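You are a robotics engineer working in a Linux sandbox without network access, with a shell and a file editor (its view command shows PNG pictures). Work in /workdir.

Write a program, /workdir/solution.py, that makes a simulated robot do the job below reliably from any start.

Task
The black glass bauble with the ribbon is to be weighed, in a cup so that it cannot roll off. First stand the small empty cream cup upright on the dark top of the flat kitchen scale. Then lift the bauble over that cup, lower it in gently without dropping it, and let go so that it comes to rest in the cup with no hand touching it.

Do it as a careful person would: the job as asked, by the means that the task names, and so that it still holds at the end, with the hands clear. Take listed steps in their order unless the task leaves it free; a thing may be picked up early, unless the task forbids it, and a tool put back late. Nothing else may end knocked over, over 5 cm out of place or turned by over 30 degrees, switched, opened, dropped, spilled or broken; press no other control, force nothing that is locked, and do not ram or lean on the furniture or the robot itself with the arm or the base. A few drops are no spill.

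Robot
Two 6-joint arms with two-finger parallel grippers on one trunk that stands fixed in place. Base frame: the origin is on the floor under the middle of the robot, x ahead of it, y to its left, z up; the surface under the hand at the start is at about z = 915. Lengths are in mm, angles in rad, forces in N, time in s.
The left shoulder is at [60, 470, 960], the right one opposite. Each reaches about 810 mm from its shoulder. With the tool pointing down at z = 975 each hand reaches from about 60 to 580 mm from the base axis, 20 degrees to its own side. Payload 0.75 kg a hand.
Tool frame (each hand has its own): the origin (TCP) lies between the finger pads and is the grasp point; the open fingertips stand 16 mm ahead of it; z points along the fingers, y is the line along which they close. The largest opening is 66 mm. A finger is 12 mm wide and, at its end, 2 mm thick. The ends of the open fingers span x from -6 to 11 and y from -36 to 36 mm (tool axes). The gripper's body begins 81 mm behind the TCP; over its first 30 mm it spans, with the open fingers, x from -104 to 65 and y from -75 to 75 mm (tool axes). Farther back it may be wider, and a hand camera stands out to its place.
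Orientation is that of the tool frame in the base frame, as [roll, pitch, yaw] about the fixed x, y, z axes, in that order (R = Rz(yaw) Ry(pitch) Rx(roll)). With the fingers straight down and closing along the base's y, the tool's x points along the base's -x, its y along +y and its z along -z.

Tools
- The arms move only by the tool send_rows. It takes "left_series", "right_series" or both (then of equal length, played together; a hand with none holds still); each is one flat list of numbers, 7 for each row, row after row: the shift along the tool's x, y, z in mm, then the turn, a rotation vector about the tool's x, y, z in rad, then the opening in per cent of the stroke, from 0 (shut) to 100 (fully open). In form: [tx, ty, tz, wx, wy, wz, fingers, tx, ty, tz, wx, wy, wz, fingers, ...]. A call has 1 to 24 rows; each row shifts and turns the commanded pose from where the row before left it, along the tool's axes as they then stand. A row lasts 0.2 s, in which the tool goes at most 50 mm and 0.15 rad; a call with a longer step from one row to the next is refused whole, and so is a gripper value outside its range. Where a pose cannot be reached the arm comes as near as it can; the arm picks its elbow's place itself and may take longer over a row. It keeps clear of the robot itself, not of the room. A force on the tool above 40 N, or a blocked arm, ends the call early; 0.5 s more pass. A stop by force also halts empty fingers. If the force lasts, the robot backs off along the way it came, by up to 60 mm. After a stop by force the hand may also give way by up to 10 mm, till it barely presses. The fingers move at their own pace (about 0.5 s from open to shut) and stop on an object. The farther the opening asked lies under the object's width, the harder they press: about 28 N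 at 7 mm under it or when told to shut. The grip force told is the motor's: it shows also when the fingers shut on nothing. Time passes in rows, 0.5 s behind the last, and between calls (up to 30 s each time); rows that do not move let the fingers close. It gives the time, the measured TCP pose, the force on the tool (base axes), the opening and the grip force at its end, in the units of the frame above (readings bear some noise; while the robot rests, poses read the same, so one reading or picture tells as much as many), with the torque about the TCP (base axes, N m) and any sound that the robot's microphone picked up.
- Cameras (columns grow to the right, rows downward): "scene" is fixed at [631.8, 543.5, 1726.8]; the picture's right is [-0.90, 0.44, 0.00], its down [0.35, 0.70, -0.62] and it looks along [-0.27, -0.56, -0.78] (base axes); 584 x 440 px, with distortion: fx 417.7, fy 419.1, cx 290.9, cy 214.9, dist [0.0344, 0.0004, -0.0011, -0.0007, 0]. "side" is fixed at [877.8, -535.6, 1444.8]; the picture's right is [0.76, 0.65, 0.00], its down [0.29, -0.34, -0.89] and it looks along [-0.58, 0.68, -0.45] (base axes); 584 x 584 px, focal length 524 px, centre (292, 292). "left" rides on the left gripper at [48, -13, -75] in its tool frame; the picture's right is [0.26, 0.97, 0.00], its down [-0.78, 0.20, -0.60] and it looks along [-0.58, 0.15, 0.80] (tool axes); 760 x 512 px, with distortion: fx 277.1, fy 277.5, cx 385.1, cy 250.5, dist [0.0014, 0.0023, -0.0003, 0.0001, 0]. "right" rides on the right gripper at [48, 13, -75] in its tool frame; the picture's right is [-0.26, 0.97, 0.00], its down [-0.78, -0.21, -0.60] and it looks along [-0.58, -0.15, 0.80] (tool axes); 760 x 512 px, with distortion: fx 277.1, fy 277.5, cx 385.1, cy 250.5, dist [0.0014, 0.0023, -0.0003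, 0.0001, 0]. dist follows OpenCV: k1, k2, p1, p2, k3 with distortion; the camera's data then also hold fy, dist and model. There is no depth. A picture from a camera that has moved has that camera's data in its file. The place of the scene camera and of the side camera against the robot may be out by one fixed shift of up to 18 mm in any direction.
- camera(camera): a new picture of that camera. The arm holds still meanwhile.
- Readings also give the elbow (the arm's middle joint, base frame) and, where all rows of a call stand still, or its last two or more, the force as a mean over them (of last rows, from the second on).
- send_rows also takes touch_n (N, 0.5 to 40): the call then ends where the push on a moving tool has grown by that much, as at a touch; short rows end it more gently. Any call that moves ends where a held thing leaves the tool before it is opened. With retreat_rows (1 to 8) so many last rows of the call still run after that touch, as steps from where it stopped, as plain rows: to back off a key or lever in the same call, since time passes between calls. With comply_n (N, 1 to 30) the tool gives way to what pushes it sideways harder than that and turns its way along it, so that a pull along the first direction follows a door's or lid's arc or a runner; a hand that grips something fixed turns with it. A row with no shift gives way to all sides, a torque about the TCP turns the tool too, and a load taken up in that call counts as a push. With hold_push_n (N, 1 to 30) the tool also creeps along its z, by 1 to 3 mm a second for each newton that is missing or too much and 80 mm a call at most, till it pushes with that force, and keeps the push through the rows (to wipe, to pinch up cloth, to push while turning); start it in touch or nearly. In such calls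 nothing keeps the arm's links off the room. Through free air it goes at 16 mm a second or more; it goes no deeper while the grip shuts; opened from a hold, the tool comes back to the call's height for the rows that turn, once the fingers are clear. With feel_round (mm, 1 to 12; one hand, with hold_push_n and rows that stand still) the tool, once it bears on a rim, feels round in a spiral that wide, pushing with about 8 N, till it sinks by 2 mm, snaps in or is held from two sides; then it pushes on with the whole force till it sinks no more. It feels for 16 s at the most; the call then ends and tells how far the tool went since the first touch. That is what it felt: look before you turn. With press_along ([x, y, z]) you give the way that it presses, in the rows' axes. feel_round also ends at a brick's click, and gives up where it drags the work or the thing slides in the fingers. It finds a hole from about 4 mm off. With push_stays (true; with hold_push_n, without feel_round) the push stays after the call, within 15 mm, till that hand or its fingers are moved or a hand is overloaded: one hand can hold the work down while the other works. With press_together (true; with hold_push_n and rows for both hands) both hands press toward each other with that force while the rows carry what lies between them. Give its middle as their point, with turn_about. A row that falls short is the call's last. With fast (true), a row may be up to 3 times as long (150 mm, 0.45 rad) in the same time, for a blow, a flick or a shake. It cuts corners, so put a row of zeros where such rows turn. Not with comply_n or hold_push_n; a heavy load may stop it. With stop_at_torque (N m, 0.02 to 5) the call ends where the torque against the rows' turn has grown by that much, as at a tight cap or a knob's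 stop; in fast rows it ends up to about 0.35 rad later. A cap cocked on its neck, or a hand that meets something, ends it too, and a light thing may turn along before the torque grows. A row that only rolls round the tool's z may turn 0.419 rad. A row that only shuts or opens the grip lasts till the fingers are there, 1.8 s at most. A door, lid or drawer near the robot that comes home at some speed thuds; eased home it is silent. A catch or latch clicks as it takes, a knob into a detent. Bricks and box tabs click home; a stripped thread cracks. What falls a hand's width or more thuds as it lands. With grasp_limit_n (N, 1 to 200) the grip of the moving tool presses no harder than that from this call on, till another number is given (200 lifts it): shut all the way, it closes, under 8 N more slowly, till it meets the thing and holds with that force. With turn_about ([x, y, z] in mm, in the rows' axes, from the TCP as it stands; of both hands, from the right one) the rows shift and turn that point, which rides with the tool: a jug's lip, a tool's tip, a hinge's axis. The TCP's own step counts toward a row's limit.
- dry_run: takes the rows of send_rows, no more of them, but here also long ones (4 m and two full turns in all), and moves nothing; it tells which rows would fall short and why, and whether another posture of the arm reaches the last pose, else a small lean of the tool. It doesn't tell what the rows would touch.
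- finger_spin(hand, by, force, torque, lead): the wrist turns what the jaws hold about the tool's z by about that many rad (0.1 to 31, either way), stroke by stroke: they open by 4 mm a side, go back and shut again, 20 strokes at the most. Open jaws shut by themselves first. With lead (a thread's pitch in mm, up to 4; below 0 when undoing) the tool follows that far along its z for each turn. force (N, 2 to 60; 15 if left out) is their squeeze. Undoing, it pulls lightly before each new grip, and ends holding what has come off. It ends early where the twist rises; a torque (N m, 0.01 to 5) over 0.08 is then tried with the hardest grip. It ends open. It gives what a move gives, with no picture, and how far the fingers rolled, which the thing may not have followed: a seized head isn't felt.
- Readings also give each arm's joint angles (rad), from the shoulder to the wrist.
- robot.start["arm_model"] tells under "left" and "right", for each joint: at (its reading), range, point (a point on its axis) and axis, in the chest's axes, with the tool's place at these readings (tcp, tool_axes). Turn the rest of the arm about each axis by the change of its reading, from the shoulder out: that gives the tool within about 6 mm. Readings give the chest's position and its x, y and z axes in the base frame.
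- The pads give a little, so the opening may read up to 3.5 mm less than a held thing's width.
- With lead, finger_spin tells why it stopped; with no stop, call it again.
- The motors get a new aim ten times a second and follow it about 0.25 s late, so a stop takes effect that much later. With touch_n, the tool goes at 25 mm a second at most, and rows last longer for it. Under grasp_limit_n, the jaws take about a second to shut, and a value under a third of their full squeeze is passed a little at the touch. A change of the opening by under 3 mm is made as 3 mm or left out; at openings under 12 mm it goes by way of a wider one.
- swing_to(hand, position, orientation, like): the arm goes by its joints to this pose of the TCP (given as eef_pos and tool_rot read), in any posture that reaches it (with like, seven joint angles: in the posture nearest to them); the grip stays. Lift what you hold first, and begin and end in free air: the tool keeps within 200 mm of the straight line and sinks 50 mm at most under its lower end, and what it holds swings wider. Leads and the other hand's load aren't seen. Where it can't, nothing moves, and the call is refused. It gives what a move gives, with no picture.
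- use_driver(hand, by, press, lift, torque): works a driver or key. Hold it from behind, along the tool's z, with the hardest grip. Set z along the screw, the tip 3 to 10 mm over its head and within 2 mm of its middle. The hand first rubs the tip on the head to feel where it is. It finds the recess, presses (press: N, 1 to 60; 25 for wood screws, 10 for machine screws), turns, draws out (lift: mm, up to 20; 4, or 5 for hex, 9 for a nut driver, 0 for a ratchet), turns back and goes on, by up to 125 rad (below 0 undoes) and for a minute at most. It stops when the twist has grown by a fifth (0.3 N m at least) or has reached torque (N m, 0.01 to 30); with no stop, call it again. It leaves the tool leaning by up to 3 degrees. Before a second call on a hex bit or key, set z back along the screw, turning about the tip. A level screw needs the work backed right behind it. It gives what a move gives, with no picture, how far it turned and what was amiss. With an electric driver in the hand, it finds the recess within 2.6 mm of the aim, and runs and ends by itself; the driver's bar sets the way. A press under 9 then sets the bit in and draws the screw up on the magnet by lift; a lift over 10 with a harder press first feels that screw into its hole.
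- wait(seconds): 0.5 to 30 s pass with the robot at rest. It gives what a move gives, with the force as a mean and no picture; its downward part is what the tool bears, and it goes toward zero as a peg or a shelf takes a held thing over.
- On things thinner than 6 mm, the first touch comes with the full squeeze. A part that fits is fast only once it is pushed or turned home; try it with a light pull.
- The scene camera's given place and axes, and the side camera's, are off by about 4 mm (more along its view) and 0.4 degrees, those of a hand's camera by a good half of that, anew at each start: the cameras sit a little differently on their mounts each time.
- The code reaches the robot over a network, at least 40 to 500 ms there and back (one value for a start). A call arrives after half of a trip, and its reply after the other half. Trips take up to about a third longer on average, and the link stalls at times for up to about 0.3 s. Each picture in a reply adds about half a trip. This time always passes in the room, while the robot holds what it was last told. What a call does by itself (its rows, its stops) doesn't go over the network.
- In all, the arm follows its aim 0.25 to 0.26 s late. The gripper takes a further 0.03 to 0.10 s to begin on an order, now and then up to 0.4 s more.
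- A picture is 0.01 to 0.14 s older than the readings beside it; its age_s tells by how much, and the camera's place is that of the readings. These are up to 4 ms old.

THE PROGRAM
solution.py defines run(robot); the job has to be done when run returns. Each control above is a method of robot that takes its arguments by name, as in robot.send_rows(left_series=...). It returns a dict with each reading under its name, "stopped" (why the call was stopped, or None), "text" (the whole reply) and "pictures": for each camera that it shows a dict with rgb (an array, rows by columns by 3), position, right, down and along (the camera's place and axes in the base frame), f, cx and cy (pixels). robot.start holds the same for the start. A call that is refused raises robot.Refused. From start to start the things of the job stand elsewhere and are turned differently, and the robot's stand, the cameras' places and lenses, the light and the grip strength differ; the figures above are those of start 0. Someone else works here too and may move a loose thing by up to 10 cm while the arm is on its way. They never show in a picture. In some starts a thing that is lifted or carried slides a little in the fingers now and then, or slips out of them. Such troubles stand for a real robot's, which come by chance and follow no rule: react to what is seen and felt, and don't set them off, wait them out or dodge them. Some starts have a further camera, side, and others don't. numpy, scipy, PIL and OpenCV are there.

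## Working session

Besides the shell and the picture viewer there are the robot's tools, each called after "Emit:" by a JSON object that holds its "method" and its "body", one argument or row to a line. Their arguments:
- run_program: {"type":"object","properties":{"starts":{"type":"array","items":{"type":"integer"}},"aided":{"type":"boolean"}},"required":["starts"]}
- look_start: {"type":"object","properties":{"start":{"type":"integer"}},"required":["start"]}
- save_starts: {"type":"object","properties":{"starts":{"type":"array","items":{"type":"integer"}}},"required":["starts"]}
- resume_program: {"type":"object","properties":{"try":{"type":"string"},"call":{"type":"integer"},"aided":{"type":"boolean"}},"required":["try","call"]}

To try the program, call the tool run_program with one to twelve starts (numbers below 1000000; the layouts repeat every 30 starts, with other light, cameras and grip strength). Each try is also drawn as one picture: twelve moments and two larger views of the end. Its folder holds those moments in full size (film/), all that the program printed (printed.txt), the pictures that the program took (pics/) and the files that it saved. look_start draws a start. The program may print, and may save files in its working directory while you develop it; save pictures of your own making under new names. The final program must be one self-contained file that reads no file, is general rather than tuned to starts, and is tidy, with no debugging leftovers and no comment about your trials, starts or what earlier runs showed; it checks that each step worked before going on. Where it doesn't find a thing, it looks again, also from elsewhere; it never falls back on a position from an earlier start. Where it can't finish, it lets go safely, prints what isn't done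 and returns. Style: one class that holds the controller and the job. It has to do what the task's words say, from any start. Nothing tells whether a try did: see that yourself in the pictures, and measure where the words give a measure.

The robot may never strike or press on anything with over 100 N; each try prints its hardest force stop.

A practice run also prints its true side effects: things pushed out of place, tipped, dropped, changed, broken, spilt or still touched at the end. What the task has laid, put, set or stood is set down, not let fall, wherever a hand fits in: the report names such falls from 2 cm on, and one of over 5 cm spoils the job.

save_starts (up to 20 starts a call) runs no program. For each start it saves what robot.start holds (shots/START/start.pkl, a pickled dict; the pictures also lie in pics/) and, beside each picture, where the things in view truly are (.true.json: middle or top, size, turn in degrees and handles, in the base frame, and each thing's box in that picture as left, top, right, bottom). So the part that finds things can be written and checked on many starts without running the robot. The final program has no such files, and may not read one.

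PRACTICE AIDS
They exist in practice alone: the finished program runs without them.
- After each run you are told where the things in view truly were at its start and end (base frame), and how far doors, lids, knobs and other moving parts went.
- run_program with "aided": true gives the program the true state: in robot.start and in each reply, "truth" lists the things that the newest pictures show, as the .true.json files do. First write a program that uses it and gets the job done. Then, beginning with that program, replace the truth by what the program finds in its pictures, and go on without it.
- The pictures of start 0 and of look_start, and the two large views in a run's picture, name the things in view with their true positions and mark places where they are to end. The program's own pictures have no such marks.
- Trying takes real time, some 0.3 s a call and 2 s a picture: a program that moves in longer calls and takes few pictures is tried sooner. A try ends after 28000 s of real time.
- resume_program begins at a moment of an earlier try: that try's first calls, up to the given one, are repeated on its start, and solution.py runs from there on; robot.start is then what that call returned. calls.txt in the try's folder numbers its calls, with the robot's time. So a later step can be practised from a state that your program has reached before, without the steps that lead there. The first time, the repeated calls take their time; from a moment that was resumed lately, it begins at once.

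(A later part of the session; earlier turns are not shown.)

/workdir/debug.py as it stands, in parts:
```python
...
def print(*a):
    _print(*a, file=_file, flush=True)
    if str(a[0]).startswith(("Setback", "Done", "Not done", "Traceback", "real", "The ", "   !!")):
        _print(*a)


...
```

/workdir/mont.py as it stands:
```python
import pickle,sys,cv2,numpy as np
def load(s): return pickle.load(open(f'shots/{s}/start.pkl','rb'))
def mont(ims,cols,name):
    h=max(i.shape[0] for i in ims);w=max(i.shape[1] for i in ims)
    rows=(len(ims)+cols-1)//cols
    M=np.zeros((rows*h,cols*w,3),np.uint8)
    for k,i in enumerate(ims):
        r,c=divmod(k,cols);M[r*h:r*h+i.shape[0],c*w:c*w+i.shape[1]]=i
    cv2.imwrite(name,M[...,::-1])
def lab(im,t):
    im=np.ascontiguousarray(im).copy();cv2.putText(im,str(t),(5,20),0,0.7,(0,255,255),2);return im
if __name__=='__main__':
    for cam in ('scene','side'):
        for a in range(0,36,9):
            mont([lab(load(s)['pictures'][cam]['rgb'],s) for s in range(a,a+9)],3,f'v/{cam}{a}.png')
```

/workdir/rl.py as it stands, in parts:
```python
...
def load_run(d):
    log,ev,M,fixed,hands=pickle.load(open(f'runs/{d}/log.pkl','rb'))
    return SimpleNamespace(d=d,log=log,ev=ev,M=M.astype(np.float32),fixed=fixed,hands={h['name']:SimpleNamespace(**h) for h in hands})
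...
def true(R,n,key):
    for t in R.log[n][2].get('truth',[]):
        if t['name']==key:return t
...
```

Emit:
{"method": "run_program", "body": {
  "starts": [52,53,54,55,56,57,58,59,60,61,63,64],
  "aided": true
}}

```text
start 52: the program ran to its end; ended at 881 s after 358 calls; force stops 0; side effects: none; picture: runs/014_start52/film.png
truly, at the start (base frame, mm): tasting cup middle [534.0, -284.0, 948.0], turned -49.0 degrees; kitchen scale pan top [550.0, -106.0, 933.0], turned 180.0 degrees; glass bauble middle [430.0, 212.0, 1005.0], turned -48.0 degrees; kitchen scale tare button middle [495.0, -2.0, 934.0], slid to -0.0 (shut 0.0, open 2.0); kitchen scale middle [550.0, -88.0, 924.0], turned 180.0 degrees; film lid middle [576.0, -400.0, 973.0], its own corners [[550.0, -364.0, 972.0], [550.0, -436.0, 972.0], [610.0, -436.0, 972.0], [610.0, -364.0, 972.0]], 100% lying open; sponge middle [630.0, 490.0, 931.0]; rice cup middle [580.0, -400.0, 944.0], turned -90.0 degrees
truly, at the end (base frame, mm): tasting cup middle [549.0, -106.0, 966.0], turned -28.0 degrees; kitchen scale pan top [550.0, -106.0, 933.0], turned 180.0 degrees; glass bauble middle [396.0, 2.0, 930.0], turned -10.0 degrees; film lid middle [576.0, -400.0, 973.0], its own corners [[550.0, -364.0, 972.0], [550.0, -436.0, 972.0], [610.0, -436.0, 972.0], [610.0, -364.0, 972.0]], 100% lying open; rice cup middle [580.0, -400.0, 944.0], turned -90.0 degrees; cereal bowl middle [610.0, -590.0, 949.0], turned 180.0 degrees; sponge middle [630.0, 490.0, 931.0]
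truly, parts that move: kitchen scale tare button slides from 0 (shut) to 2 (open) mm: -0 at the start, -0 to -0 on the way, -0 at the end; cutlery drawer slides from 0 (shut) to 410 (open) mm: 0 at the start, 0 to 0 on the way, 0 at the end; dial turns from 0 (shut) to 355 (open) degrees: 0 at the start, 0 to 0 on the way, 0 at the end
Setback: the place for the bauble is not to be seen.
Setback: the place for the bauble is not to be seen.
Setback: the place for the bauble is not to be seen.
Setback: the place for the bauble is not to be seen.
Setback: the bauble is nowhere to be seen.
Setback: the bauble is nowhere to be seen.
Setback: the bauble is nowhere to be seen.
Setback: the bauble is nowhere to be seen.
Setback: the bauble is nowhere to be seen.
Setback: the bauble is nowhere to be seen.
Not done: the bauble is not in the cup.
real 1583 clock 880.7 calls 358

start 53: the program ran to its end; ended at 225 s after 140 calls; force stops 0; side effects: none; picture: runs/014_start53/film.png
truly, at the start (base frame, mm): tasting cup middle [455.0, -266.0, 948.0], turned 161.0 degrees; kitchen scale pan top [650.0, -93.0, 933.0], turned 180.0 degrees; glass bauble middle [477.0, 175.0, 1005.0], turned -173.0 degrees; kitchen scale tare button middle [595.0, 11.0, 934.0], slid to -0.0 (shut 0.0, open 2.0); kitchen scale middle [650.0, -75.0, 924.0], turned 180.0 degrees
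truly, at the end (base frame, mm): tasting cup middle [630.0, -102.0, 966.0], turned 170.0 degrees; kitchen scale pan top [650.0, -93.0, 933.0], turned 180.0 degrees; glass bauble middle [662.0, -84.0, 1015.0], turned 159.0 degrees; film lid middle [676.0, -600.0, 973.0], its own corners [[650.0, -564.0, 972.0], [650.0, -636.0, 972.0], [710.0, -636.0, 972.0], [710.0, -564.0, 972.0]], 100% lying open
truly, parts that move: kitchen scale tare button slides from 0 (shut) to 2 (open) mm: -0 at the start, -0 to -0 on the way, -0 at the end; linen drawer slides from 0 (shut) to 410 (open) mm: 0 at the start, 0 to 0 on the way, 0 at the end
Done: the bauble rests in the cup on the scale.
real 436 clock 225.0 calls 140

start 54: the program ran to its end; ended at 255 s after 146 calls; force stops 0; side effects: none; picture: runs/014_start54/film.png
truly, at the start (base frame, mm): tasting cup middle [526.0, -129.0, 948.0], turned 70.0 degrees; kitchen scale pan top [600.0, 70.0, 933.0], turned 180.0 degrees; glass bauble middle [547.0, 239.0, 1005.0], turned 84.0 degrees; kitchen scale tare button middle [545.0, 174.0, 934.0], slid to -0.0 (shut 0.0, open 2.0); kitchen scale middle [600.0, 88.0, 924.0], turned 180.0 degrees
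truly, at the end (base frame, mm): tasting cup middle [587.0, 69.0, 966.0], turned 105.0 degrees; kitchen scale pan top [600.0, 70.0, 933.0], turned 180.0 degrees; glass bauble middle [618.0, 50.0, 1020.0], turned 73.0 degrees; film lid middle [626.0, -550.0, 973.0], its own corners [[600.0, -514.0, 972.0], [600.0, -586.0, 972.0], [660.0, -586.0, 972.0], [660.0, -514.0, 972.0]], 100% lying open; rice cup middle [630.0, -550.0, 944.0], turned -90.0 degrees
truly, parts that move: kitchen scale tare button slides from 0 (shut) to 2 (open) mm: -0 at the start, -0 to -0 on the way, -0 at the end; linen drawer slides from 0 (shut) to 410 (open) mm: 0 at the start, 0 to 0 on the way, 0 at the end
Done: the bauble rests in the cup on the scale.
real 485 clock 255.2 calls 146

start 55: the program ran to its end; ended at 263 s after 135 calls; force stops 0; side effects: none; picture: runs/014_start55/film.png
truly, at the start (base frame, mm): tasting cup middle [470.0, -86.0, 948.0], turned 65.0 degrees; kitchen scale pan top [550.0, 83.0, 933.0], turned 180.0 degrees; glass bauble middle [368.0, 240.0, 1005.0], turned -54.0 degrees; kitchen scale tare button middle [495.0, 187.0, 934.0], slid to -0.0 (shut 0.0, open 2.0); kitchen scale middle [550.0, 101.0, 924.0], turned 180.0 degrees
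truly, at the end (base frame, mm): tasting cup middle [548.0, 81.0, 966.0], turned 100.0 degrees; kitchen scale pan top [550.0, 83.0, 933.0], turned 180.0 degrees; glass bauble middle [577.0, 61.0, 1022.0], turned -61.0 degrees; film lid middle [576.0, -400.0, 973.0], its own corners [[550.0, -364.0, 972.0], [550.0, -436.0, 972.0], [610.0, -436.0, 972.0], [610.0, -364.0, 972.0]], 100% lying open; rice cup middle [580.0, -400.0, 944.0], turned -90.0 degrees; sponge middle [630.0, 490.0, 931.0]; cereal bowl middle [610.0, -590.0, 949.0], turned 180.0 degrees; kitchen scale tare button middle [495.0, 187.0, 934.0], slid to -0.0 (shut 0.0, open 2.0)
truly, parts that move: kitchen scale tare button slides from 0 (shut) to 2 (open) mm: -0 at the start, -0 to -0 on the way, -0 at the end; linen drawer slides from 0 (shut) to 410 (open) mm: 0 at the start, 0 to 0 on the way, 0 at the end
Done: the bauble rests in the cup on the scale.
real 489 clock 263.3 calls 135

start 56: the program ran to its end; ended at 846 s after 412 calls; force stops 0; side effects: none; picture: runs/014_start56/film.png
truly, at the start (base frame, mm): tasting cup middle [480.0, -330.0, 948.0], turned -126.0 degrees; kitchen scale pan top [596.0, -168.0, 933.0], turned 180.0 degrees; glass bauble middle [459.0, 158.0, 1005.0], turned -8.0 degrees; kitchen scale tare button middle [541.0, -64.0, 934.0], slid to -0.0 (shut 0.0, open 2.0); kitchen scale middle [596.0, -150.0, 924.0], turned 180.0 degrees
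truly, at the end (base frame, mm): tasting cup middle [601.0, -165.0, 966.0], turned -116.0 degrees; kitchen scale pan top [596.0, -168.0, 933.0], turned -180.0 degrees; glass bauble middle [425.0, 41.0, 930.0], turned -9.0 degrees; film lid middle [576.0, -600.0, 973.0], its own corners [[550.0, -564.0, 972.0], [550.0, -636.0, 972.0], [610.0, -636.0, 972.0], [610.0, -564.0, 972.0]], 100% lying open; rice cup middle [580.0, -600.0, 944.0], turned -90.0 degrees; sponge middle [630.0, 290.0, 931.0]
truly, parts that move: kitchen scale tare button slides from 0 (shut) to 2 (open) mm: -0 at the start, -0 to -0 on the way, -0 at the end; dial turns from 0 (shut) to 355 (open) degrees: 0 at the start, 0 to 0 on the way, 0 at the end
Setback: the place for the bauble is not to be seen.
Setback: the place for the bauble is not to be seen.
Setback: the place for the bauble is not to be seen.
Setback: the place for the bauble is not to be seen.
Setback: the place for the bauble is not to be seen.
Setback: the place for the bauble is not to be seen.
Setback: the place for the bauble is not to be seen.
Setback: the place for the bauble is not to be seen.
   !! short 275 ["row 3 (row 3: the arm can't take that pose from this posture; short by 3.0 mm and 0.0 rad)"]
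Setback: the bauble is nowhere to be seen.
Setback: the bauble is nowhere to be seen.
Setback: the bauble is nowhere to be seen.
Setback: the bauble is nowhere to be seen.
Setback: the bauble is nowhere to be seen.
Not done: the bauble is not in the cup.
real 1367 clock 845.5 calls 412

start 57: the program ran to its end; ended at 676 s after 383 calls; force stops 0; side effects: none; picture: runs/014_start57/film.png
truly, at the start (base frame, mm): tasting cup middle [523.0, -300.0, 948.0], turned 98.0 degrees; kitchen scale pan top [550.0, -77.0, 933.0], turned 180.0 degrees; glass bauble middle [403.0, 50.0, 1005.0], turned 5.0 degrees; film lid middle [576.0, -700.0, 973.0], its own corners [[550.0, -664.0, 972.0], [550.0, -736.0, 972.0], [610.0, -736.0, 972.0], [610.0, -664.0, 972.0]], 100% lying open
truly, at the end (base frame, mm): tasting cup middle [514.0, -205.0, 953.0], turned 85.0 degrees; kitchen scale pan top [551.0, -73.0, 933.0], turned 180.0 degrees; glass bauble middle [403.0, 50.0, 1005.0], turned 5.0 degrees; film lid middle [576.0, -700.0, 973.0], its own corners [[550.0, -664.0, 972.0], [550.0, -736.0, 972.0], [610.0, -736.0, 972.0], [610.0, -664.0, 972.0]], 100% lying open; rice cup middle [580.0, -700.0, 944.0], turned -90.0 degrees
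truly, parts that move: kitchen scale tare button slides from 0 (shut) to 2 (open) mm: -0 at the start, -0 to -0 on the way, -0 at the end; linen drawer slides from 0 (shut) to 410 (open) mm: 0 at the start, 0 to 0 on the way, 0 at the end
Setback: the cup is not where it was.
Setback: the place for the cup is not to be seen.
Setback: the place for the cup is not to be seen.
Setback: the place for the cup is not to be seen.
Setback: the place for the cup is not to be seen.
Setback: the place for the cup is not to be seen.
Setback: the place for the cup is not to be seen.
Setback: the place for the cup is not to be seen.
Setback: the place for the cup is not to be seen.
Setback: the place for the cup is not to be seen.
Setback: the place for the cup is not to be seen.
Setback: the place for the cup is not to be seen.
Setback: the place for the cup is not to be seen.
Setback: the place for the cup is not to be seen.
Setback: the place for the cup is not to be seen.
Setback: the place for the cup is not to be seen.
Setback: the place for the cup is not to be seen.
Setback: the cup is not where it was.
Not done: the cup is not on the scale, and the bauble is not in the cup.
real 1346 clock 676.0 calls 383

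start 58: the program ran to its end; ended at 252 s after 173 calls; force stops 0; side effects: none; picture: runs/014_start58/film.png
truly, at the start (base frame, mm): tasting cup middle [440.0, -281.0, 948.0], turned -5.0 degrees; kitchen scale pan top [600.0, -134.0, 933.0], turned 180.0 degrees; glass bauble middle [551.0, 178.0, 1005.0], turned 159.0 degrees; kitchen scale tare button middle [545.0, -30.0, 934.0], slid to -0.0 (shut 0.0, open 2.0); kitchen scale middle [600.0, -116.0, 924.0], turned 180.0 degrees
truly, at the end (base frame, mm): tasting cup middle [602.0, -135.0, 966.0], turned 11.0 degrees; kitchen scale pan top [600.0, -134.0, 933.0], turned 180.0 degrees; glass bauble middle [634.0, -118.0, 1020.0], turned 127.0 degrees
truly, parts that move: kitchen scale tare button slides from 0 (shut) to 2 (open) mm: -0 at the start, -0 to -0 on the way, -0 at the end; linen drawer slides from 0 (shut) to 410 (open) mm: 0 at the start, 0 to 0 on the way, 0 at the end
Setback: the cup is not where it was.
Done: the bauble rests in the cup on the scale.
real 459 clock 252.4 calls 173

start 59: the program ran to its end; ended at 60 s after 20 calls; force stops 0; side effects: white cup was dragged, not carried; picture: runs/014_start59/film.png
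truly, at the start (base frame, mm): tasting cup middle [589.0, -109.0, 948.0], turned -133.0 degrees; kitchen scale pan top [600.0, 128.0, 933.0], turned 180.0 degrees; glass bauble middle [457.0, 381.0, 1005.0], turned 127.0 degrees; kitchen scale tare button middle [545.0, 232.0, 934.0], slid to -0.0 (shut 0.0, open 2.0); film lid middle [626.0, -450.0, 973.0], its own corners [[600.0, -414.0, 972.0], [600.0, -486.0, 972.0], [660.0, -486.0, 972.0], [660.0, -414.0, 972.0]], 100% lying open; kitchen scale middle [600.0, 146.0, 924.0], turned 180.0 degrees; rice cup middle [630.0, -450.0, 944.0], turned -90.0 degrees
truly, at the end (base frame, mm): tasting cup middle [641.0, -157.0, 948.0], turned -131.0 degrees; kitchen scale pan top [600.0, 128.0, 933.0], turned 180.0 degrees; glass bauble middle [457.0, 381.0, 1005.0], turned 127.0 degrees; film lid middle [626.0, -450.0, 973.0], its own corners [[600.0, -414.0, 972.0], [600.0, -486.0, 972.0], [660.0, -486.0, 972.0], [660.0, -414.0, 972.0]], 100% lying open; rice cup middle [630.0, -450.0, 944.0], turned -90.0 degrees; kitchen scale middle [600.0, 146.0, 924.0], turned 180.0 degrees; kitchen scale tare button middle [545.0, 232.0, 934.0], slid to -0.0 (shut 0.0, open 2.0); sponge middle [680.0, 440.0, 931.0]
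truly, parts that move: kitchen scale tare button slides from 0 (shut) to 2 (open) mm: -0 at the start, -0 to -0 on the way, -0 at the end; linen drawer slides from 0 (shut) to 410 (open) mm: 0 at the start, 0 to 0 on the way, 0 at the end
Setback: the cup is not where it was.
Traceback (most recent call last):
  File "solution.py", line 1195, in run
    job.run()
    ~~~~~~~^^
  File "solution.py", line 1072, in run
    self.move(thing)
    ~~~~~~~~~^^^^^^^
  File "solution.py", line 1029, in move
    hand, hold, spot = self.plan(thing)
                       ~~~~~~~~~^^^^^^^
  File "solution.py", line 1136, in new
    out = old(self, *a, **kw)
  File "solution.py", line 933, in plan
    for spot, doubt in zip(*self.bare_spots()):
                            ~~~~~~~~~~~~~~~^^
  File "solution.py", line 918, in bare_spots
    agreement = np.max([local(scene, other) / np.sqrt(local(scene, scene) * local(other, other) + 1e-8)
ValueError: zero-size array to reduction operation maximum which has no identity

real 161 clock 58.2 calls 20

start 60: the program ran to its end; ended at 230 s after 147 calls; force stops 0; side effects: none; picture: runs/014_start60/film.png
truly, at the start (base frame, mm): tasting cup middle [421.0, -199.0, 948.0], turned 167.0 degrees; kitchen scale pan top [550.0, 83.0, 933.0], turned 180.0 degrees; glass bauble middle [625.0, 314.0, 1005.0], turned 81.0 degrees; kitchen scale tare button middle [495.0, 187.0, 934.0], slid to -0.0 (shut 0.0, open 2.0); film lid middle [576.0, -400.0, 973.0], its own corners [[550.0, -364.0, 972.0], [550.0, -436.0, 972.0], [610.0, -436.0, 972.0], [610.0, -364.0, 972.0]], 100% lying open; rice cup middle [580.0, -400.0, 944.0], turned -90.0 degrees; kitchen scale middle [550.0, 101.0, 924.0], turned 180.0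 degrees; cereal bowl middle [610.0, -590.0, 949.0], turned -180.0 degrees
truly, at the end (base frame, mm): tasting cup middle [549.0, 85.0, 966.0], turned -152.0 degrees; kitchen scale pan top [550.0, 83.0, 933.0], turned -180.0 degrees; glass bauble middle [575.0, 59.0, 1018.0], turned 61.0 degrees; film lid middle [576.0, -400.0, 973.0], its own corners [[550.0, -364.0, 972.0], [550.0, -436.0, 972.0], [610.0, -436.0, 972.0], [610.0, -364.0, 972.0]], 100% lying open; rice cup middle [580.0, -400.0, 944.0], turned -90.0 degrees; cereal bowl middle [610.0, -590.0, 949.0], turned -180.0 degrees; sponge middle [630.0, 490.0, 931.0]; kitchen scale tare button middle [495.0, 187.0, 934.0], slid to -0.0 (shut 0.0, open 2.0)
truly, parts that move: kitchen scale tare button slides from 0 (shut) to 2 (open) mm: -0 at the start, -0 to -0 on the way, -0 at the end; linen drawer slides from 0 (shut) to 410 (open) mm: 0 at the start, 0 to 0 on the way, 0 at the end
Done: the bauble rests in the cup on the scale.
real 463 clock 230.3 calls 147

start 61: the program ran to its end; ended at 161 s after 101 calls; force stops 0; side effects: none; picture: runs/014_start61/film.png
truly, at the start (base frame, mm): tasting cup middle [419.0, -316.0, 948.0], turned -134.0 degrees; kitchen scale pan top [550.0, -149.0, 933.0], turned 180.0 degrees; glass bauble middle [367.0, 44.0, 1005.0], turned 17.0 degrees; film lid middle [576.0, -500.0, 973.0], its own corners [[550.0, -464.0, 972.0], [550.0, -536.0, 972.0], [610.0, -536.0, 972.0], [610.0, -464.0, 972.0]], 100% lying open; rice cup middle [580.0, -500.0, 944.0], turned -90.0 degrees; kitchen scale middle [550.0, -131.0, 924.0], turned 180.0 degrees; sponge middle [630.0, 390.0, 931.0]; kitchen scale tare button middle [495.0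, -45.0, 934.0], slid to -0.0 (shut 0.0, open 2.0)
truly, at the end (base frame, mm): tasting cup middle [553.0, -149.0, 966.0], turned -130.0 degrees; kitchen scale pan top [550.0, -149.0, 933.0], turned 180.0 degrees; glass bauble middle [583.0, -129.0, 1019.0], turned -15.0 degrees; film lid middle [576.0, -500.0, 973.0], its own corners [[550.0, -464.0, 972.0], [550.0, -536.0, 972.0], [610.0, -536.0, 972.0], [610.0, -464.0, 972.0]], 100% lying open; rice cup middle [580.0, -500.0, 944.0], turned -90.0 degrees; sponge middle [630.0, 390.0, 931.0]; cereal bowl middle [610.0, -690.0, 949.0], turned 180.0 degrees
truly, parts that move: kitchen scale tare button slides from 0 (shut) to 2 (open) mm: -0 at the start, -0 to -0 on the way, -0 at the end; dial turns from 0 (shut) to 355 (open) degrees: 0 at the start, 0 to 0 on the way, 0 at the end
Done: the bauble rests in the cup on the scale.
real 335 clock 161.2 calls 101

start 63: the program ran to its end; ended at 182 s after 102 calls; force stops 0; side effects: none; picture: runs/014_start63/film.png
truly, at the start (base frame, mm): tasting cup middle [404.0, -33.0, 948.0], turned 7.0 degrees; kitchen scale pan top [600.0, 135.0, 933.0], turned 180.0 degrees; glass bauble middle [460.0, 404.0, 1005.0], turned 155.0 degrees; kitchen scale tare button middle [545.0, 239.0, 934.0], slid to -0.0 (shut 0.0, open 2.0); film lid middle [626.0, -450.0, 973.0], its own corners [[600.0, -414.0, 972.0], [600.0, -486.0, 972.0], [660.0, -486.0, 972.0], [660.0, -414.0, 972.0]], 100% lying open; kitchen scale middle [600.0, 153.0, 924.0], turned 180.0 degrees; rice cup middle [630.0, -450.0, 944.0], turned -90.0 degrees
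truly, at the end (base frame, mm): tasting cup middle [601.0, 139.0, 966.0], turned 32.0 degrees; kitchen scale pan top [600.0, 135.0, 933.0], turned -180.0 degrees; glass bauble middle [635.0, 126.0, 1016.0], turned 140.0 degrees; film lid middle [626.0, -450.0, 973.0], its own corners [[600.0, -414.0, 972.0], [600.0, -486.0, 972.0], [660.0, -486.0, 972.0], [660.0, -414.0, 972.0]], 100% lying open; rice cup middle [630.0, -450.0, 944.0], turned -90.0 degrees; kitchen scale tare button middle [545.0, 239.0, 934.0], slid to -0.0 (shut 0.0, open 2.0); sponge middle [680.0, 440.0, 931.0]
truly, parts that move: kitchen scale tare button slides from 0 (shut) to 2 (open) mm: -0 at the start, -0 to -0 on the way, -0 at the end; linen drawer slides from 0 (shut) to 410 (open) mm: 0 at the start, 0 to 0 on the way, 0 at the end
Done: the bauble rests in the cup on the scale.
real 334 clock 182.1 calls 102

start 64: the program ran to its end; ended at 164 s after 102 calls; force stops 0; side effects: none; picture: runs/014_start64/film.png
truly, at the start (base frame, mm): tasting cup middle [391.0, -3.0, 948.0], turned 160.0 degrees; kitchen scale pan top [550.0, 124.0, 933.0], turned 180.0 degrees; glass bauble middle [364.0, 334.0, 1005.0], turned -173.0 degrees; kitchen scale tare button middle [495.0, 228.0, 934.0], slid to -0.0 (shut 0.0, open 2.0); film lid middle [576.0, -500.0, 973.0], its own corners [[550.0, -464.0, 972.0], [550.0, -536.0, 972.0], [610.0, -536.0, 972.0], [610.0, -464.0, 972.0]], 100% lying open; rice cup middle [580.0, -500.0, 944.0], turned -90.0 degrees; kitchen scale middle [550.0, 142.0, 924.0], turned 180.0 degrees; cereal bowl middle [610.0, -690.0, 949.0], turned -180.0 degrees
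truly, at the end (base frame, mm): tasting cup middle [551.0, 123.0, 966.0], turned 178.0 degrees; kitchen scale pan top [550.0, 124.0, 933.0], turned -180.0 degrees; glass bauble middle [584.0, 107.0, 1021.0], turned 176.0 degrees; film lid middle [576.0, -500.0, 973.0], its own corners [[550.0, -464.0, 972.0], [550.0, -536.0, 972.0], [610.0, -536.0, 972.0], [610.0, -464.0, 972.0]], 100% lying open; rice cup middle [580.0, -500.0, 944.0], turned -90.0 degrees; kitchen scale tare button middle [495.0, 228.0, 934.0], slid to -0.0 (shut 0.0, open 2.0); sponge middle [630.0, 390.0, 931.0]; cereal bowl middle [610.0, -690.0, 949.0], turned -180.0 degrees
truly, parts that move: kitchen scale tare button slides from 0 (shut) to 2 (open) mm: -0 at the start, -0 to -0 on the way, -0 at the end; linen drawer slides from 0 (shut) to 410 (open) mm: 0 at the start, 0 to 0 on the way, 0 at the end
Done: the bauble rests in the cup on the scale.
real 325 clock 163.7 calls 102
```

```bash
cd /workdir; cut -c1-230 runs/014_start59/trace.txt | head -24; echo; grep -v "^Setback" runs/014_start52/trace.txt | cut -c1-200 | sed -n '1,200p' | awk 'NR>38 && NR<95'
```

```text
  0 calibrate [(array([-0.1 ,  1.51,  0.34]), array([ 1.98, -1.25, -1.74])), (array([ 0.61, -0.33, -7.15]), array([-1.2 , -1.58, -2.25]))] ['scene', 'left', 'right']
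  0 search scale r inf True [600.9  143.91 915.     0.01   1.     0.  ]
  0 search cup r inf True [ 589.5  -112.98  915.      0.      0.      1.  ]
  0 search bauble r inf True [455.26 378.74 915.     0.     0.     1.  ]
  0 plan cup right hold [ 46.01 -36.7   43.01  -0.71  -0.    -0.71] tilt 45 spot [ 380. -100.  915.]
  8 look r  tcp [ 485.1 -141.  1088.7] lag [-2 17  1  6  3] shift [-1.   3.3  0.6] tw [ 0.  -2.3 -0.1] t/r [42.  0.] F [5. 4. 2.] w 43.9 0.0
  8 watch cup True [ 589.55 -110.9   915.05] q 0.10->0.70 by [0.  2.1 0.1] true [ 589. -109.  915.    0.]
 11 look r  tcp [ 534.5 -105.4 1018.6] lag [ 5  8 18  5  0] shift [-2.7  1.7  3.3] tw [-0.2 -2.1  0. ] t/r [42. -0.] F [-15. -11.  -3.] w 43.9 0.1
 11 watch cup False [ 589.55 -110.9   915.05] q 0.10->0.25 by [-0.9 -1.4 -1. ] true [ 641. -157.  915.    0.]
 19 look r  tcp [ 455.2 -167.7 1124. ] lag [-1 32 21 -7  2] shift [-0.2  1.8 -0.2] tw [ 0.  -2.4 -0. ] t/r [37. -0.] F [-4. -4. -4.] w 66.0 0.0
Setback: the cup is not where it was.
 20 search cup r 140 True [ 641.63 -160.62  915.      0.      0.      1.  ]
 20 find_again cup True [ 641.63 -160.62  915.      0.      0.      1.  ] [('scene', 1.13)]
 20 find_again scale True [600.9  143.91 915.     0.01   1.     0.  ] [('scene', 1.35)]
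 20 find_again cup True [ 641.63 -160.62  915.      0.      0.      1.  ] [('scene', 1.13)]
 20 find_again bauble True [455.26 378.74 915.     0.     0.     1.  ] [('scene', 1.39)]
Traceback (most recent call last):
  File "solution.py", line 1195, in run
    job.run()
    ~~~~~~~^^
  File "solution.py", line 1072, in run
    self.move(thing)
    ~~~~~~~~~^^^^^^^
  File "solution.py", line 1029, in move

 61 watch_held hold [61.15  0.26 26.32 -0.92 -0.   -0.4 ] foot [384.3 188.2 948.6] axis [-0.02  0.01  1.  ] q 0.47->0.49 by [-0.  -0.3 -0.5] true [385. 191. 947.   3.]
 64 look l  tcp [ 454.7  125.6 1003.9] lag [ 3  2 15 11 -1] shift [-7.  -5.4  2. ] tw [ 0.3 -1.  -0. ] t/r [67.  0.] F [-7.  9.  3.] w 15.2 12.7
 64 watch_held hold [61.15  0.26 26.32 -0.92 -0.   -0.4 ] foot [456.4 124.3 937.4] axis [-0.03  0.03  1.  ] q 0.50->0.55 by [-0.5  0.1 -0.7] true [455. 128. 935.   3.]
 72 lower 22.7 late -0.4 cup [ 549. -106.  933.    0.] bauble [455. 128. 935.   3.] z 979.9 lag 2
 81 look l  tcp [ 356.9  213.  1042.5] lag [ 2 23 15  0  0] shift [-3.9 -3.3  0.8] tw [-0.8 -1.  -0.3] t/r [37. -0.] F [-1. -0. -0.] w 65.5 0.0
 81 search cup r 140 False [ 546.33 -104.64  933.      0.      0.      1.  ]
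 81 find_again cup False [ 546.33 -104.64  933.      0.      0.      1.  ] [('scene', 0.31), ('left', -1.08)]
 81 find_again scale True [548.04 -88.04 915.    -0.     1.     0.  ] [('scene', 1.06), ('left', -0.42)]
 81 search cup r 140 False [ 546.33 -104.64  933.      0.      0.      1.  ]
 81 find_again cup False [ 546.33 -104.64  933.      0.      0.      1.  ] [('scene', 0.31), ('left', -1.08)]
 81 search cup r inf False [ 546.33 -104.64  933.      0.      0.      1.  ]
 85 look l  tcp [ 293.4  402.4 1176.5] lag [ 8 -1 11 -2  4] shift [-2.8  0.   0.5] tw [-1.3 -1.1 -1.4] t/r [18.  0.] F [ -6.   3. -11.] w 65.5 0.1
 85 search cup r inf False [ 546.33 -104.64  933.      0.      0.      1.  ]
 87 look l  tcp [ 292.9  253.1 1175.7] lag [ 6 -7 19  7 -2] shift [-2.4 -2.4 -0.5] tw [-1.3 -1.  -1.3] t/r [17. -0.] F [-7.  6. -9.] w 65.5 0.0
 87 search cup r inf True [ 545.42 -104.52  933.      0.      0.      1.  ]
 87 find_again bauble True [455. 125. 915.   0.   0.   1.] [('scene', 1.18), ('left', 1.16)]
 87 plan bauble right hold [57.99  0.   29.59 -0.91 -0.   -0.41] tilt 66 spot None
 91 look r  tcp [ 370.1   17.6 1045.9] lag [1 2 0 6 1] shift [-2.9  5.5 -8.1] tw [-0.5  1.3 -3.5] t/r [68.  3.] F [0. 2. 6.] w 66.0 0.1
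 91 watch bauble True [451.42 126.3  914.37] q 0.16->0.92 by [-3.6  1.3 -0.6] true [451. 123. 915.   0.]
 95 look r  tcp [ 417.9   82.3 1001.4] lag [ 4 23 12  4  3] shift [-4.   6.4 -8. ] tw [-0.7  1.3 -3.5] t/r [67.  4.] F [-3. -5.  0.] w 66.0 0.0
 95 watch bauble True [450.88 125.22 914.75] q 0.90->0.93 by [-0.5 -1.1 -0.3] true [451. 123. 915.   0.]
103 look r  tcp [449.8 121.4 977. ] lag [-1 51  9  5 -2] shift [-2.6  5.9 -8.7] tw [-0.7  1.2 -3.5] t/r [67.  3.] F [ 5.  8. -4.] w 66.0 0.1
103 watch bauble True [450.73 124.11 914.89] q 0.91->0.95 by [-0.2 -1.1 -0.1] true [451. 123. 915.   0.]
106 look r  tcp [448.7 122.  983.2] lag [ 0 54 -3  4  1] shift [-3.1  6.1 -8.5] tw [-0.6  1.3 -3.5] t/r [67.  3.] F [14. 21. -2.] w 66.0 0.0
106 watch bauble True [450.31 124.15 915.01] q 0.93->0.94 by [-0.4  0.   0. ] true [451. 123. 915.   0.]
108 look r  tcp [446.8 121.9 983.4] lag [ 2 49  3  6 -2] shift [-3.   5.9 -8.1] tw [-0.6  1.3 -3.5] t/r [67.  3.] F [10. 14.  0.] w 17.0 15.9
108 watch_held hold [61.19 -0.26 30.26 -0.91  0.   -0.41] foot [448.4 123.7 915.2] axis [0.   0.01 1.  ] q 0.62->0.65 by [0.2 0.1 0.5] true [450. 123. 915.   0.]
110 look r  tcp [ 446.2  120.4 1011.7] lag [ 2 51  3  6 -3] shift [-3.2  6.3 -8.5] tw [-0.5  1.4 -3.4] t/r [69.  3.] F [13. 20. -1.] w 17.0 16.5
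110 watch_held hold [61.19 -0.26 30.26 -0.91  0.   -0.41] foot [449.2 124.5 943.7] axis [-0.02 -0.03  1.  ] q 0.64->0.65 by [0.1 0.1 0.2] true [449. 120. 943.   2.]
113 search cup r 140 False [ 545.42 -104.52  933.      0.      0.      1.  ]
113 find_again cup False [ 545.42 -104.52  933.      0.      0.      1.  ] [('scene', 0.2)]
114 look r  tcp [ 479.4 -158.1 1097.1] lag [ 1 33 19 -6 -1] shift [ 1.5  3.9 -7.2] tw [ 0.6  1.2 -3.3] t/r [54.  3.] F [  1.   2. -10.] w 17.0 16.1
114 watch_held hold [61.19 -0.26 30.26 -0.91  0.   -0.41] foot [ 469.3 -166.9 1030.1] axis [0.18 0.15 0.97] q 0.51->0.65 by [0.4 0.5 0.3] true [ 486. -155. 1023.   13.]
115 look r  tcp [ 479.2 -158.  1098.4] lag [ 1 33 19 -6 -1] shift [ 1.5  4.  -7.1] tw [ 0.6  1.3 -3.4] t/r [54.  3.] F [  1.   2. -10.] w 17.0 16.1
115 watch_held hold [61.19 -0.26 30.26 -0.91  0.   -0.41] foot [ 469.  -166.7 1031.5] axis [0.18 0.15 0.97] q 0.51->0.64 by [0.5 0.6 0.2] true [ 486. -155. 1025.   13.]
117 search cup r 140 False [ 545.42 -104.52  933.      0.      0.      1.  ]
117 find_again cup False [ 545.42 -104.52  933.      0.      0.      1.  ] [('scene', 0.25)]
118 look r  tcp [ 476.4 -157.3 1099.9] lag [-2 14  1 11 -2] shift [ 1.4  4.2 -7.1] tw [ 0.6  1.2 -3.3] t/r [54.  4.] F [4. 4. 4.] w 17.0 16.6
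118 watch_held hold [61.19 -0.26 30.26 -0.91  0.   -0.41] foot [ 465.9 -165.6 1032.9] axis [0.19 0.14 0.97] q 0.51->0.63 by [0.3 0.5 0.1] true [ 484. -154. 1026.   13.]
119 look r  tcp [ 476.5 -157.3 1099.7] lag [-2 14  1 11 -2] shift [ 1.5  4.1 -7. ] tw [ 0.6  1.2 -3.3] t/r [54.  4.] F [4. 4. 4.] w 17.0 16.6
119 watch_held hold [61.19 -0.26 30.26 -0.91  0.   -0.41] foot [ 465.9 -165.6 1032.8] axis [0.19 0.14 0.97] q 0.51->0.63 by [0.4 0.5 0.1] true [ 484. -154. 1026.   13.]
122 look r  tcp [ 389.5   43.7 1014.6] lag [ 2  2  0 12 -2] shift [-2.8  5.7 -8. ] tw [-0.5  1.3 -3.5] t/r [67.  4.] F [2. 1. 7.] w 17.0 16.0
122 watch_held hold [61.19 -0.26 30.26 -0.91  0.   -0.41] foot [391.1  45.9 946.4] axis [-0.  0.  1.] q 0.59->0.64 by [0.2 0.5 0.5] true [393.  45. 946.   0.]
130 look r  tcp [ 447.8  120.4 1004.8] lag [ 1 51  2  7  4] shift [-2.9  6.3 -8.5] tw [-0.5  1.3 -3.4] t/r [69.  4.] F [14. 21. -2.] w 17.0 16.2
130 watch_held hold [61.19 -0.26 30.26 -0.91  0.   -0.41] foot [450.  124.  936.7] axis [-0.01 -0.02  1.  ] q 0.65->0.65 by [0.  0.2 0.2] true [451. 121. 936.   2.]
136 lower 20.3 late 1.8 cup [ 549. -106.  933.    0.] bauble [451. 121. 936.   2.] z 989.9 lag 3
147 look r  tcp [ 377.6    0.3 1045. ] lag [-2 36 13  5 -4] shift [ 1.6  0.1 -6.5] tw [ 1.4  1.2 -3. ] t/r [37.  4.] F [ 1.  2. -8.] w 66.0 0.0
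    mouth 0.07 q 0.15->0.60 by [0.7 1.2 1. ]
147 search cup r 140 True [ 546.33 -104.68  933.      0.      0.      1.  ]
147 find_again cup True [ 546.33 -104.68  933.      0.      0.      1.  ] [('scene', 0.46), ('right', 0.06)]
147 find_again bauble True [451.43 127.22 915.01   0.     0.     1.  ] [('scene', 1.13), ('right', 1.3)]
147 plan bauble right hold [57.99  0.   29.59 -0.91 -0.   -0.41] tilt 66 spot None
148 look r  tcp [ 377.7    0.5 1046.3] lag [-2 36 13  5 -4] shift [ 1.7  0.4 -6.8] tw [ 1.4  1.2 -3. ] t/r [37.  4.] F [ 1.  2. -8.] w 66.0 0.0
148 watch bauble True [450.86 125.82 913.78] q 0.70->0.84 by [-0.6 -1.4 -1.2] true [451. 122. 915.   0.]
151 look r  tcp [ 413.5   87.3 1004.3] lag [-2  4 -4 16 -2] shift [-3.7  6.4 -8. ] tw [-0.7  1.4 -3.5] t/r [68.  4.] F [2. 2. 7.] w 66.0 0.1
151 watch bauble True [451.99 125.64 915.31] q 0.83->0.94 by [ 1.1 -0.2  0.3] true [451. 122. 915.   0.]
```

```bash
cd /workdir && for s in 52 56; do echo == $s; grep -E "lower|plan|watch_held|raised" runs/014_start$s/trace.txt | cut -c1-200 | sed -E 's/hold \[[^]]*\] foot/foot/' | grep -B2 -A1 "lower" | grep -v "^--" | tail -n 14; done; OMP_NUM_THREADS=1 python - <<'E'
from rl import *
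for d in ('014_start52','014_start56'):
    R=load_run(d);last=None
    for n,l in enumerate(R.log):
        t=true(R,n,'glass bauble')
        if t and t['tilt']>40 and l[2]['pictures']:print(d,n,t);break
E
```

```text
== 52
 29 watch_held foot [ 545.8 -105.3  959.7] axis [-0.03 -0.02  1.  ] q 0.53->0.62 by [ 0.3  0.6 -1.2] true [ 547. -107.  955.    4.]
 34 lower 25.6 late -0.6 cup [ 547. -107.  955.    4.] bauble [430. 212. 915.   0.] z 1003.6 lag 8
 43 plan bauble left hold [57.99  0.   29.59 -0.91 -0.   -0.41] tilt 66 spot [455. 125. 915.]
 61 watch_held foot [384.3 188.2 948.6] axis [-0.02  0.01  1.  ] q 0.47->0.49 by [-0.  -0.3 -0.5] true [385. 191. 947.   3.]
 64 watch_held foot [456.4 124.3 937.4] axis [-0.03  0.03  1.  ] q 0.50->0.55 by [-0.5  0.1 -0.7] true [455. 128. 935.   3.]
 72 lower 22.7 late -0.4 cup [ 549. -106.  933.    0.] bauble [455. 128. 935.   3.] z 979.9 lag 2
 87 plan bauble right hold [57.99  0.   29.59 -0.91 -0.   -0.41] tilt 66 spot None
122 watch_held foot [391.1  45.9 946.4] axis [-0.  0.  1.] q 0.59->0.64 by [0.2 0.5 0.5] true [393.  45. 946.   0.]
130 watch_held foot [450.  124.  936.7] axis [-0.01 -0.02  1.  ] q 0.65->0.65 by [0.  0.2 0.2] true [451. 121. 936.   2.]
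136 lower 20.3 late 1.8 cup [ 549. -106.  933.    0.] bauble [451. 121. 936.   2.] z 989.9 lag 3
147 plan bauble right hold [57.99  0.   29.59 -0.91 -0.   -0.41] tilt 66 spot None
180 watch_held foot [393.4  46.8 950.2] axis [ 0. -0.  1.] q 0.54->0.64 by [ 0.3 -0.4 -1. ] true [397.  43. 948.   2.]
188 watch_held foot [451.4 125.9 939.5] axis [-0.01 -0.03  1.  ] q 0.53->0.66 by [ 0.4 -0.5 -1.1] true [454. 120. 937.   3.]
194 lower 23.2 late 0.2 cup [ 549. -106.  933.    0.] bauble [454. 120. 937.   3.] z 989.7 lag 4
== 56
 84 watch_held foot [458.6 163.2 941.6] axis [-0.02 -0.03  1.  ] q 0.64->0.65 by [-0.2  0.1 -0.3] true [457. 155. 939.   3.]
 88 lower 27.0 late -0.6 cup [ 601. -165.  933.    0.] bauble [457. 155. 939.   3.] z 991.2 lag 10
 99 plan bauble right hold [59.5   0.   25.84 -0.94 -0.   -0.34] tilt 70 spot None
143 watch_held foot [450.4 166.1 935.7] axis [-0.01 -0.02  1.  ] q 0.58->0.66 by [ 0.6 -0.2 -0.6] true [450. 158. 935.   2.]
146 watch_held foot [454.9 162.6 937.2] axis [-0.01 -0.03  1.  ] q 0.61->0.66 by [ 0.6 -0.2 -0.1] true [455. 155. 936.   3.]
149 lower 22.4 late 0.1 cup [ 601. -165.  933.    0.] bauble [455. 155. 936.   3.] z 986.2 lag 11
161 plan bauble right hold [59.5   0.   25.84 -0.94 -0.   -0.34] tilt 70 spot None
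216 watch_held foot [456.5 164.5 946. ] axis [-0.02 -0.04  1.  ] q 0.62->0.65 by [-0.1  0.3 -0.9] true [454. 156. 944.   3.]
224 watch_held foot [455.8 162.  939.2] axis [-0.01 -0.03  1.  ] q 0.62->0.66 by [-0.3  0.2 -1. ] true [454. 155. 937.   2.]
230 lower 23.2 late -1.0 cup [ 601. -165.  933.    0.] bauble [454. 155. 937.   2.] z 990.4 lag 5
241 plan bauble right hold [59.5   0.   25.84 -0.94 -0.   -0.34] tilt 70 spot None
283 watch_held foot [450.  166.4 937.8] axis [-0.01 -0.02  1.  ] q 0.61->0.65 by [ 0.3 -0.2 -0.5] true [449. 159. 936.   2.]
287 watch_held foot [455.6 160.7 938.6] axis [-0.02 -0.02  1.  ] q 0.64->0.66 by [ 0.2 -0.2 -0.2] true [455. 154. 937.   2.]
291 lower 23.8 late -0.9 cup [ 601. -165.  933.    0.] bauble [455. 154. 937.   2.] z 988.6 lag 6
014_start52 206 {'name': 'glass bauble', 'centre': [396.0, 2.0, 930.0], 'size': [45.0, 45.0, 181.0], 'yaw': -10.0, 'tilt': 97, 'foot_top_z': [892.0, 967.0]}
014_start56 302 {'name': 'glass bauble', 'centre': [425.0, 41.0, 930.0], 'size': [45.0, 45.0, 181.0], 'yaw': -9.0, 'tilt': 97, 'foot_top_z': [892.0, 967.0]}
```

```bash
cd /workdir && OMP_NUM_THREADS=1 python jl.py 014_start52 130 145 | cut -c1-200 | tr -s ' '; echo;  OMP_NUM_THREADS=1 python jl.py 014_start52 187 204 | cut -c1-200| tr -s ' '; echo; OMP_NUM_THREADS=1 python jl.py 014_start56 286 301 | cut -c1-200| tr -s ' '; OMP_NUM_THREADS=1 python rl.py 014_start52:130,188 014_start56:224,287
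```

```text
131 r cmd [ -0 67 1 -1 0] went [ 0 23 3 -2 -5] lag [ -1 36 -22 14 1] q [ 861 1006 101] [ 2 -1 0] 17
132 r cmd [ -0 12 0 -0 0] went [ 0 6 2 -2 -3] lag [ -1 30 -20 12 -2] q [ 867 1008 99] [ 1 -3 2] 17
133 r cmd [ -0 6 0 -0 0] went [ 0 1 -1 0 0] lag [ -0 26 -22 12 -2] q [ 868 1006 99] [ 2 -3 2] 17
134 r cmd [ -0 6 0 -0 0] went [ -0 4 -5 -1 -0] lag [ -1 23 -26 12 -2] q [ 871 1002 98] [ 2 -2 3] 17
135 r cmd [ -0 6 0 -0 0] went [ -0 2 -0 -5 -0] lag [ -1 19 -27 6 -2] q [ 873 1001 93] [ 2 -3 3] 17
136 r cmd [ 0 -11 -0 0 -0] went [ -0 1 -2 2 1] lag [ -1 31 -29 8 -1] q [ 873 999 95] [ 2 -3 3] 17
137 r cmd [ 0 0 0 0 0] went [ -1 1 5 5 -0] lag [ -2 32 -24 13 -1] q [ 874 1004 100] [ 1 -3 1] 28
138 r cmd [ 0 -22 -0 0 -0] went [ 0 -1 2 1 3] lag [ -2 53 -22 14 2] q [ 873 1006 101] [ 2 -3 4] 28
139 r cmd [ 0 -9 -0 0 -0] went [ -1 -0 1 -1 -4] lag [ -2 61 -21 13 -2] q [ 873 1007 100] [ 2 -4 5] 28
140 r cmd [ 0 -9 -0 0 -0] went [ -0 -0 -1 5 0] lag [ -2 70 -22 18 -2] q [ 873 1006 105] [ 2 -3 1] 28
141 r cmd [ 0 -8 -0 0 -0] went [ 0 1 -1 -1 3] lag [ -2 78 -23 17 1] q [ 873 1004 104] [ -0 -3 2] 28
142 r cmd [ 0 -9 -0 0 -0] went [ 0 -6 1 0 3] lag [ -2 81 -22 17 4] q [ 867 1005 105] [ 1 -2 1] 28
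143 r cmd [ -0 -354 163 645 4] went [ 1 -367 177 632 -0] lag [ -1 67 -9 4 0] q [ 499 1181 737] [ 1 -2 0] 28
144 r cmd [ 0 1 -47 120 0] went [ -1 -2 -38 112 -1] lag [ -3 64 -1 -3 -1] q [ 497 1143 849] [ 1 -2 3] 28
145 r cmd [ 0 0 -0 0 0] went [ -1 -1 -4 11 -3] lag [ -4 63 -5 8 -4] q [ 496 1139 859] [ 2 -2 1] 66

187 r cmd [ 0 -7 -0 0 -0] went [ -2 -1 -0 1 4] lag [ -3 78 -30 25 3] q [ 846 993 92] [ 3 -4 2] 17
189 r cmd [ -0 69 1 -1 0] went [ 1 26 3 -6 3] lag [ -2 35 -28 21 6] q [ 872 995 86] [ 1 -2 1] 17
190 r cmd [ -0 10 0 -0 0] went [ 0 7 1 -3 -1] lag [ -2 32 -27 18 5] q [ 879 997 83] [ 1 -4 3] 17
191 r cmd [ -0 7 0 -0 0] went [ 0 1 0 -3 0] lag [ -2 25 -27 15 5] q [ 880 997 80] [ 2 -4 4] 17
192 r cmd [ -0 6 0 -0 0] went [ 0 3 -5 -0 -3] lag [ -2 23 -32 15 2] q [ 883 992 80] [ 1 -1 2] 17
193 r cmd [ -0 6 0 -0 0] went [ -0 1 -0 -2 -1] lag [ -2 18 -32 13 1] q [ 884 992 77] [ 1 -3 3] 17
194 r cmd [ 0 -13 -0 0 -0] went [ 0 1 -3 3 -2] lag [ -1 32 -35 16 -0] q [ 885 989 81] [ 0 -2 1] 17
195 r cmd [ 0 0 0 0 0] went [ -0 4 1 5 -0] lag [ -1 36 -34 21 -0] q [ 888 990 86] [ 1 -3 1] 27
196 r cmd [ 0 -17 -0 0 -0] went [ -2 -1 5 -3 5] lag [ -3 52 -28 18 5] q [ 887 995 83] [ 2 -4 3] 27
197 r cmd [ 0 -9 -12 0 -0] went [ -0 -0 -4 -1 -2] lag [ -3 61 -21 17 2] q [ 887 992 82] [ 2 -5 4] 27
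198 r cmd [ 0 -8 -0 0 -0] went [ -0 -0 -1 4 -0] lag [ -4 69 -21 21 2] q [ 887 991 87] [ 2 -4 2] 27
199 r cmd [ 0 -8 -0 0 -0] went [ 0 -0 -1 1 3] lag [ -3 77 -22 22 5] q [ 886 989 88] [ 3 -2 1] 27
200 r cmd [ 0 -8 -0 0 -0] went [ 1 0 -2 1 -2] lag [ -2 84 -24 23 3] q [ 886 988 89] [ 1 -2 0] 27
201 r cmd [ 0 -8 -0 0 -0] went [ 0 -11 2 -7 -0] lag [ -2 82 -22 16 3] q [ 876 990 82] [ 1 -4 4] 27
202 r cmd [ -0 57 1 -1 0] went [ 1 11 -1 -2 -2] lag [ -1 36 -24 15 1] q [ 887 988 80] [ 0 -2 4] 27
203 r cmd [ 1 -306 321 98 0] went [ -2 -270 337 86 3] lag [ -3 72 -8 4 4] q [ 616 1326 166] [ 1 -2 3] 27
204 r cmd [ 0 -62 -197 681 1] went [ 0 -63 -196 675 -5] lag [ -3 70 -7 -2 -2] q [ 553 1129 842] [ 1 -2 1] 27

286 r cmd [ 0 -10 3 -2 0] went [ 0 -2 -1 2 -4] lag [ 0 21 -81 147 6] q [ 949 862 43] [ 1 -2 2] 17
288 r cmd [ -1 88 -30 14 -0] went [ 1 24 10 -9 0] lag [ 2 -43 -41 124 6] q [ 973 872 34] [ 1 -3 4] 17
289 r cmd [ -0 11 -4 2 -0] went [ -1 3 -1 -0 7] lag [ 1 -51 -38 122 13] q [ 976 872 33] [ 2 -3 2] 17
290 r cmd [ -0 7 -2 1 -0] went [ -0 0 -0 1 -2] lag [ 1 -57 -37 121 11] q [ 976 871 34] [ 2 -1 1] 17
291 r cmd [ 0 -13 5 -2 0] went [ 1 0 -1 1 -0] lag [ 1 -44 -42 124 11] q [ 976 870 35] [ 2 -1 0] 17
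292 r cmd [ 0 0 0 0 0] went [ 0 1 1 -0 1] lag [ 2 -43 -41 124 12] q [ 977 871 35] [ 1 -2 2] 27
293 r cmd [ 0 -22 8 -4 0] went [ 0 0 0 1 -3] lag [ 2 -21 -49 129 9] q [ 977 871 36] [ 1 -2 2] 27
294 r cmd [ 0 -12 4 -2 0] went [ -0 -0 1 -0 1] lag [ 1 -9 -52 131 10] q [ 977 872 36] [ 1 -3 2] 27
295 r cmd [ 0 -11 4 -2 0] went [ -0 -1 0 4 0] lag [ 1 1 -55 136 10] q [ 976 872 40] [ 2 -3 2] 27
296 r cmd [ 0 -10 3 -2 0] went [ 0 -0 0 -0 2] lag [ 1 10 -59 138 11] q [ 975 872 39] [ 1 -3 3] 27
297 r cmd [ 0 -9 3 -2 0] went [ -1 -9 3 -1 -3] lag [ 0 11 -59 138 8] q [ 966 875 38] [ 3 -5 4] 27
298 r cmd [ -0 62 -21 10 -0] went [ -0 4 -0 -3 3] lag [ 1 -47 -39 125 11] q [ 970 875 35] [ 3 -3 2] 27
299 r cmd [ 2 -308 416 -46 2] went [ 1 -268 396 -33 -2] lag [ -1 -8 -59 137 7] q [ 702 1271 2] [ 2 -3 1] 27
300 r cmd [ 0 -127 -160 827 3] went [ -0 -85 -225 852 -0] lag [ -1 34 -124 162 4] q [ 617 1045 853] [ 0 -0 -0] 27
301 r cmd [ 0 0 0 -0 0] went [ 0 -1 -4 6 1] lag [ -1 33 -128 167 5] q [ 616 1041 859] [ 1 -1 1] 66
```

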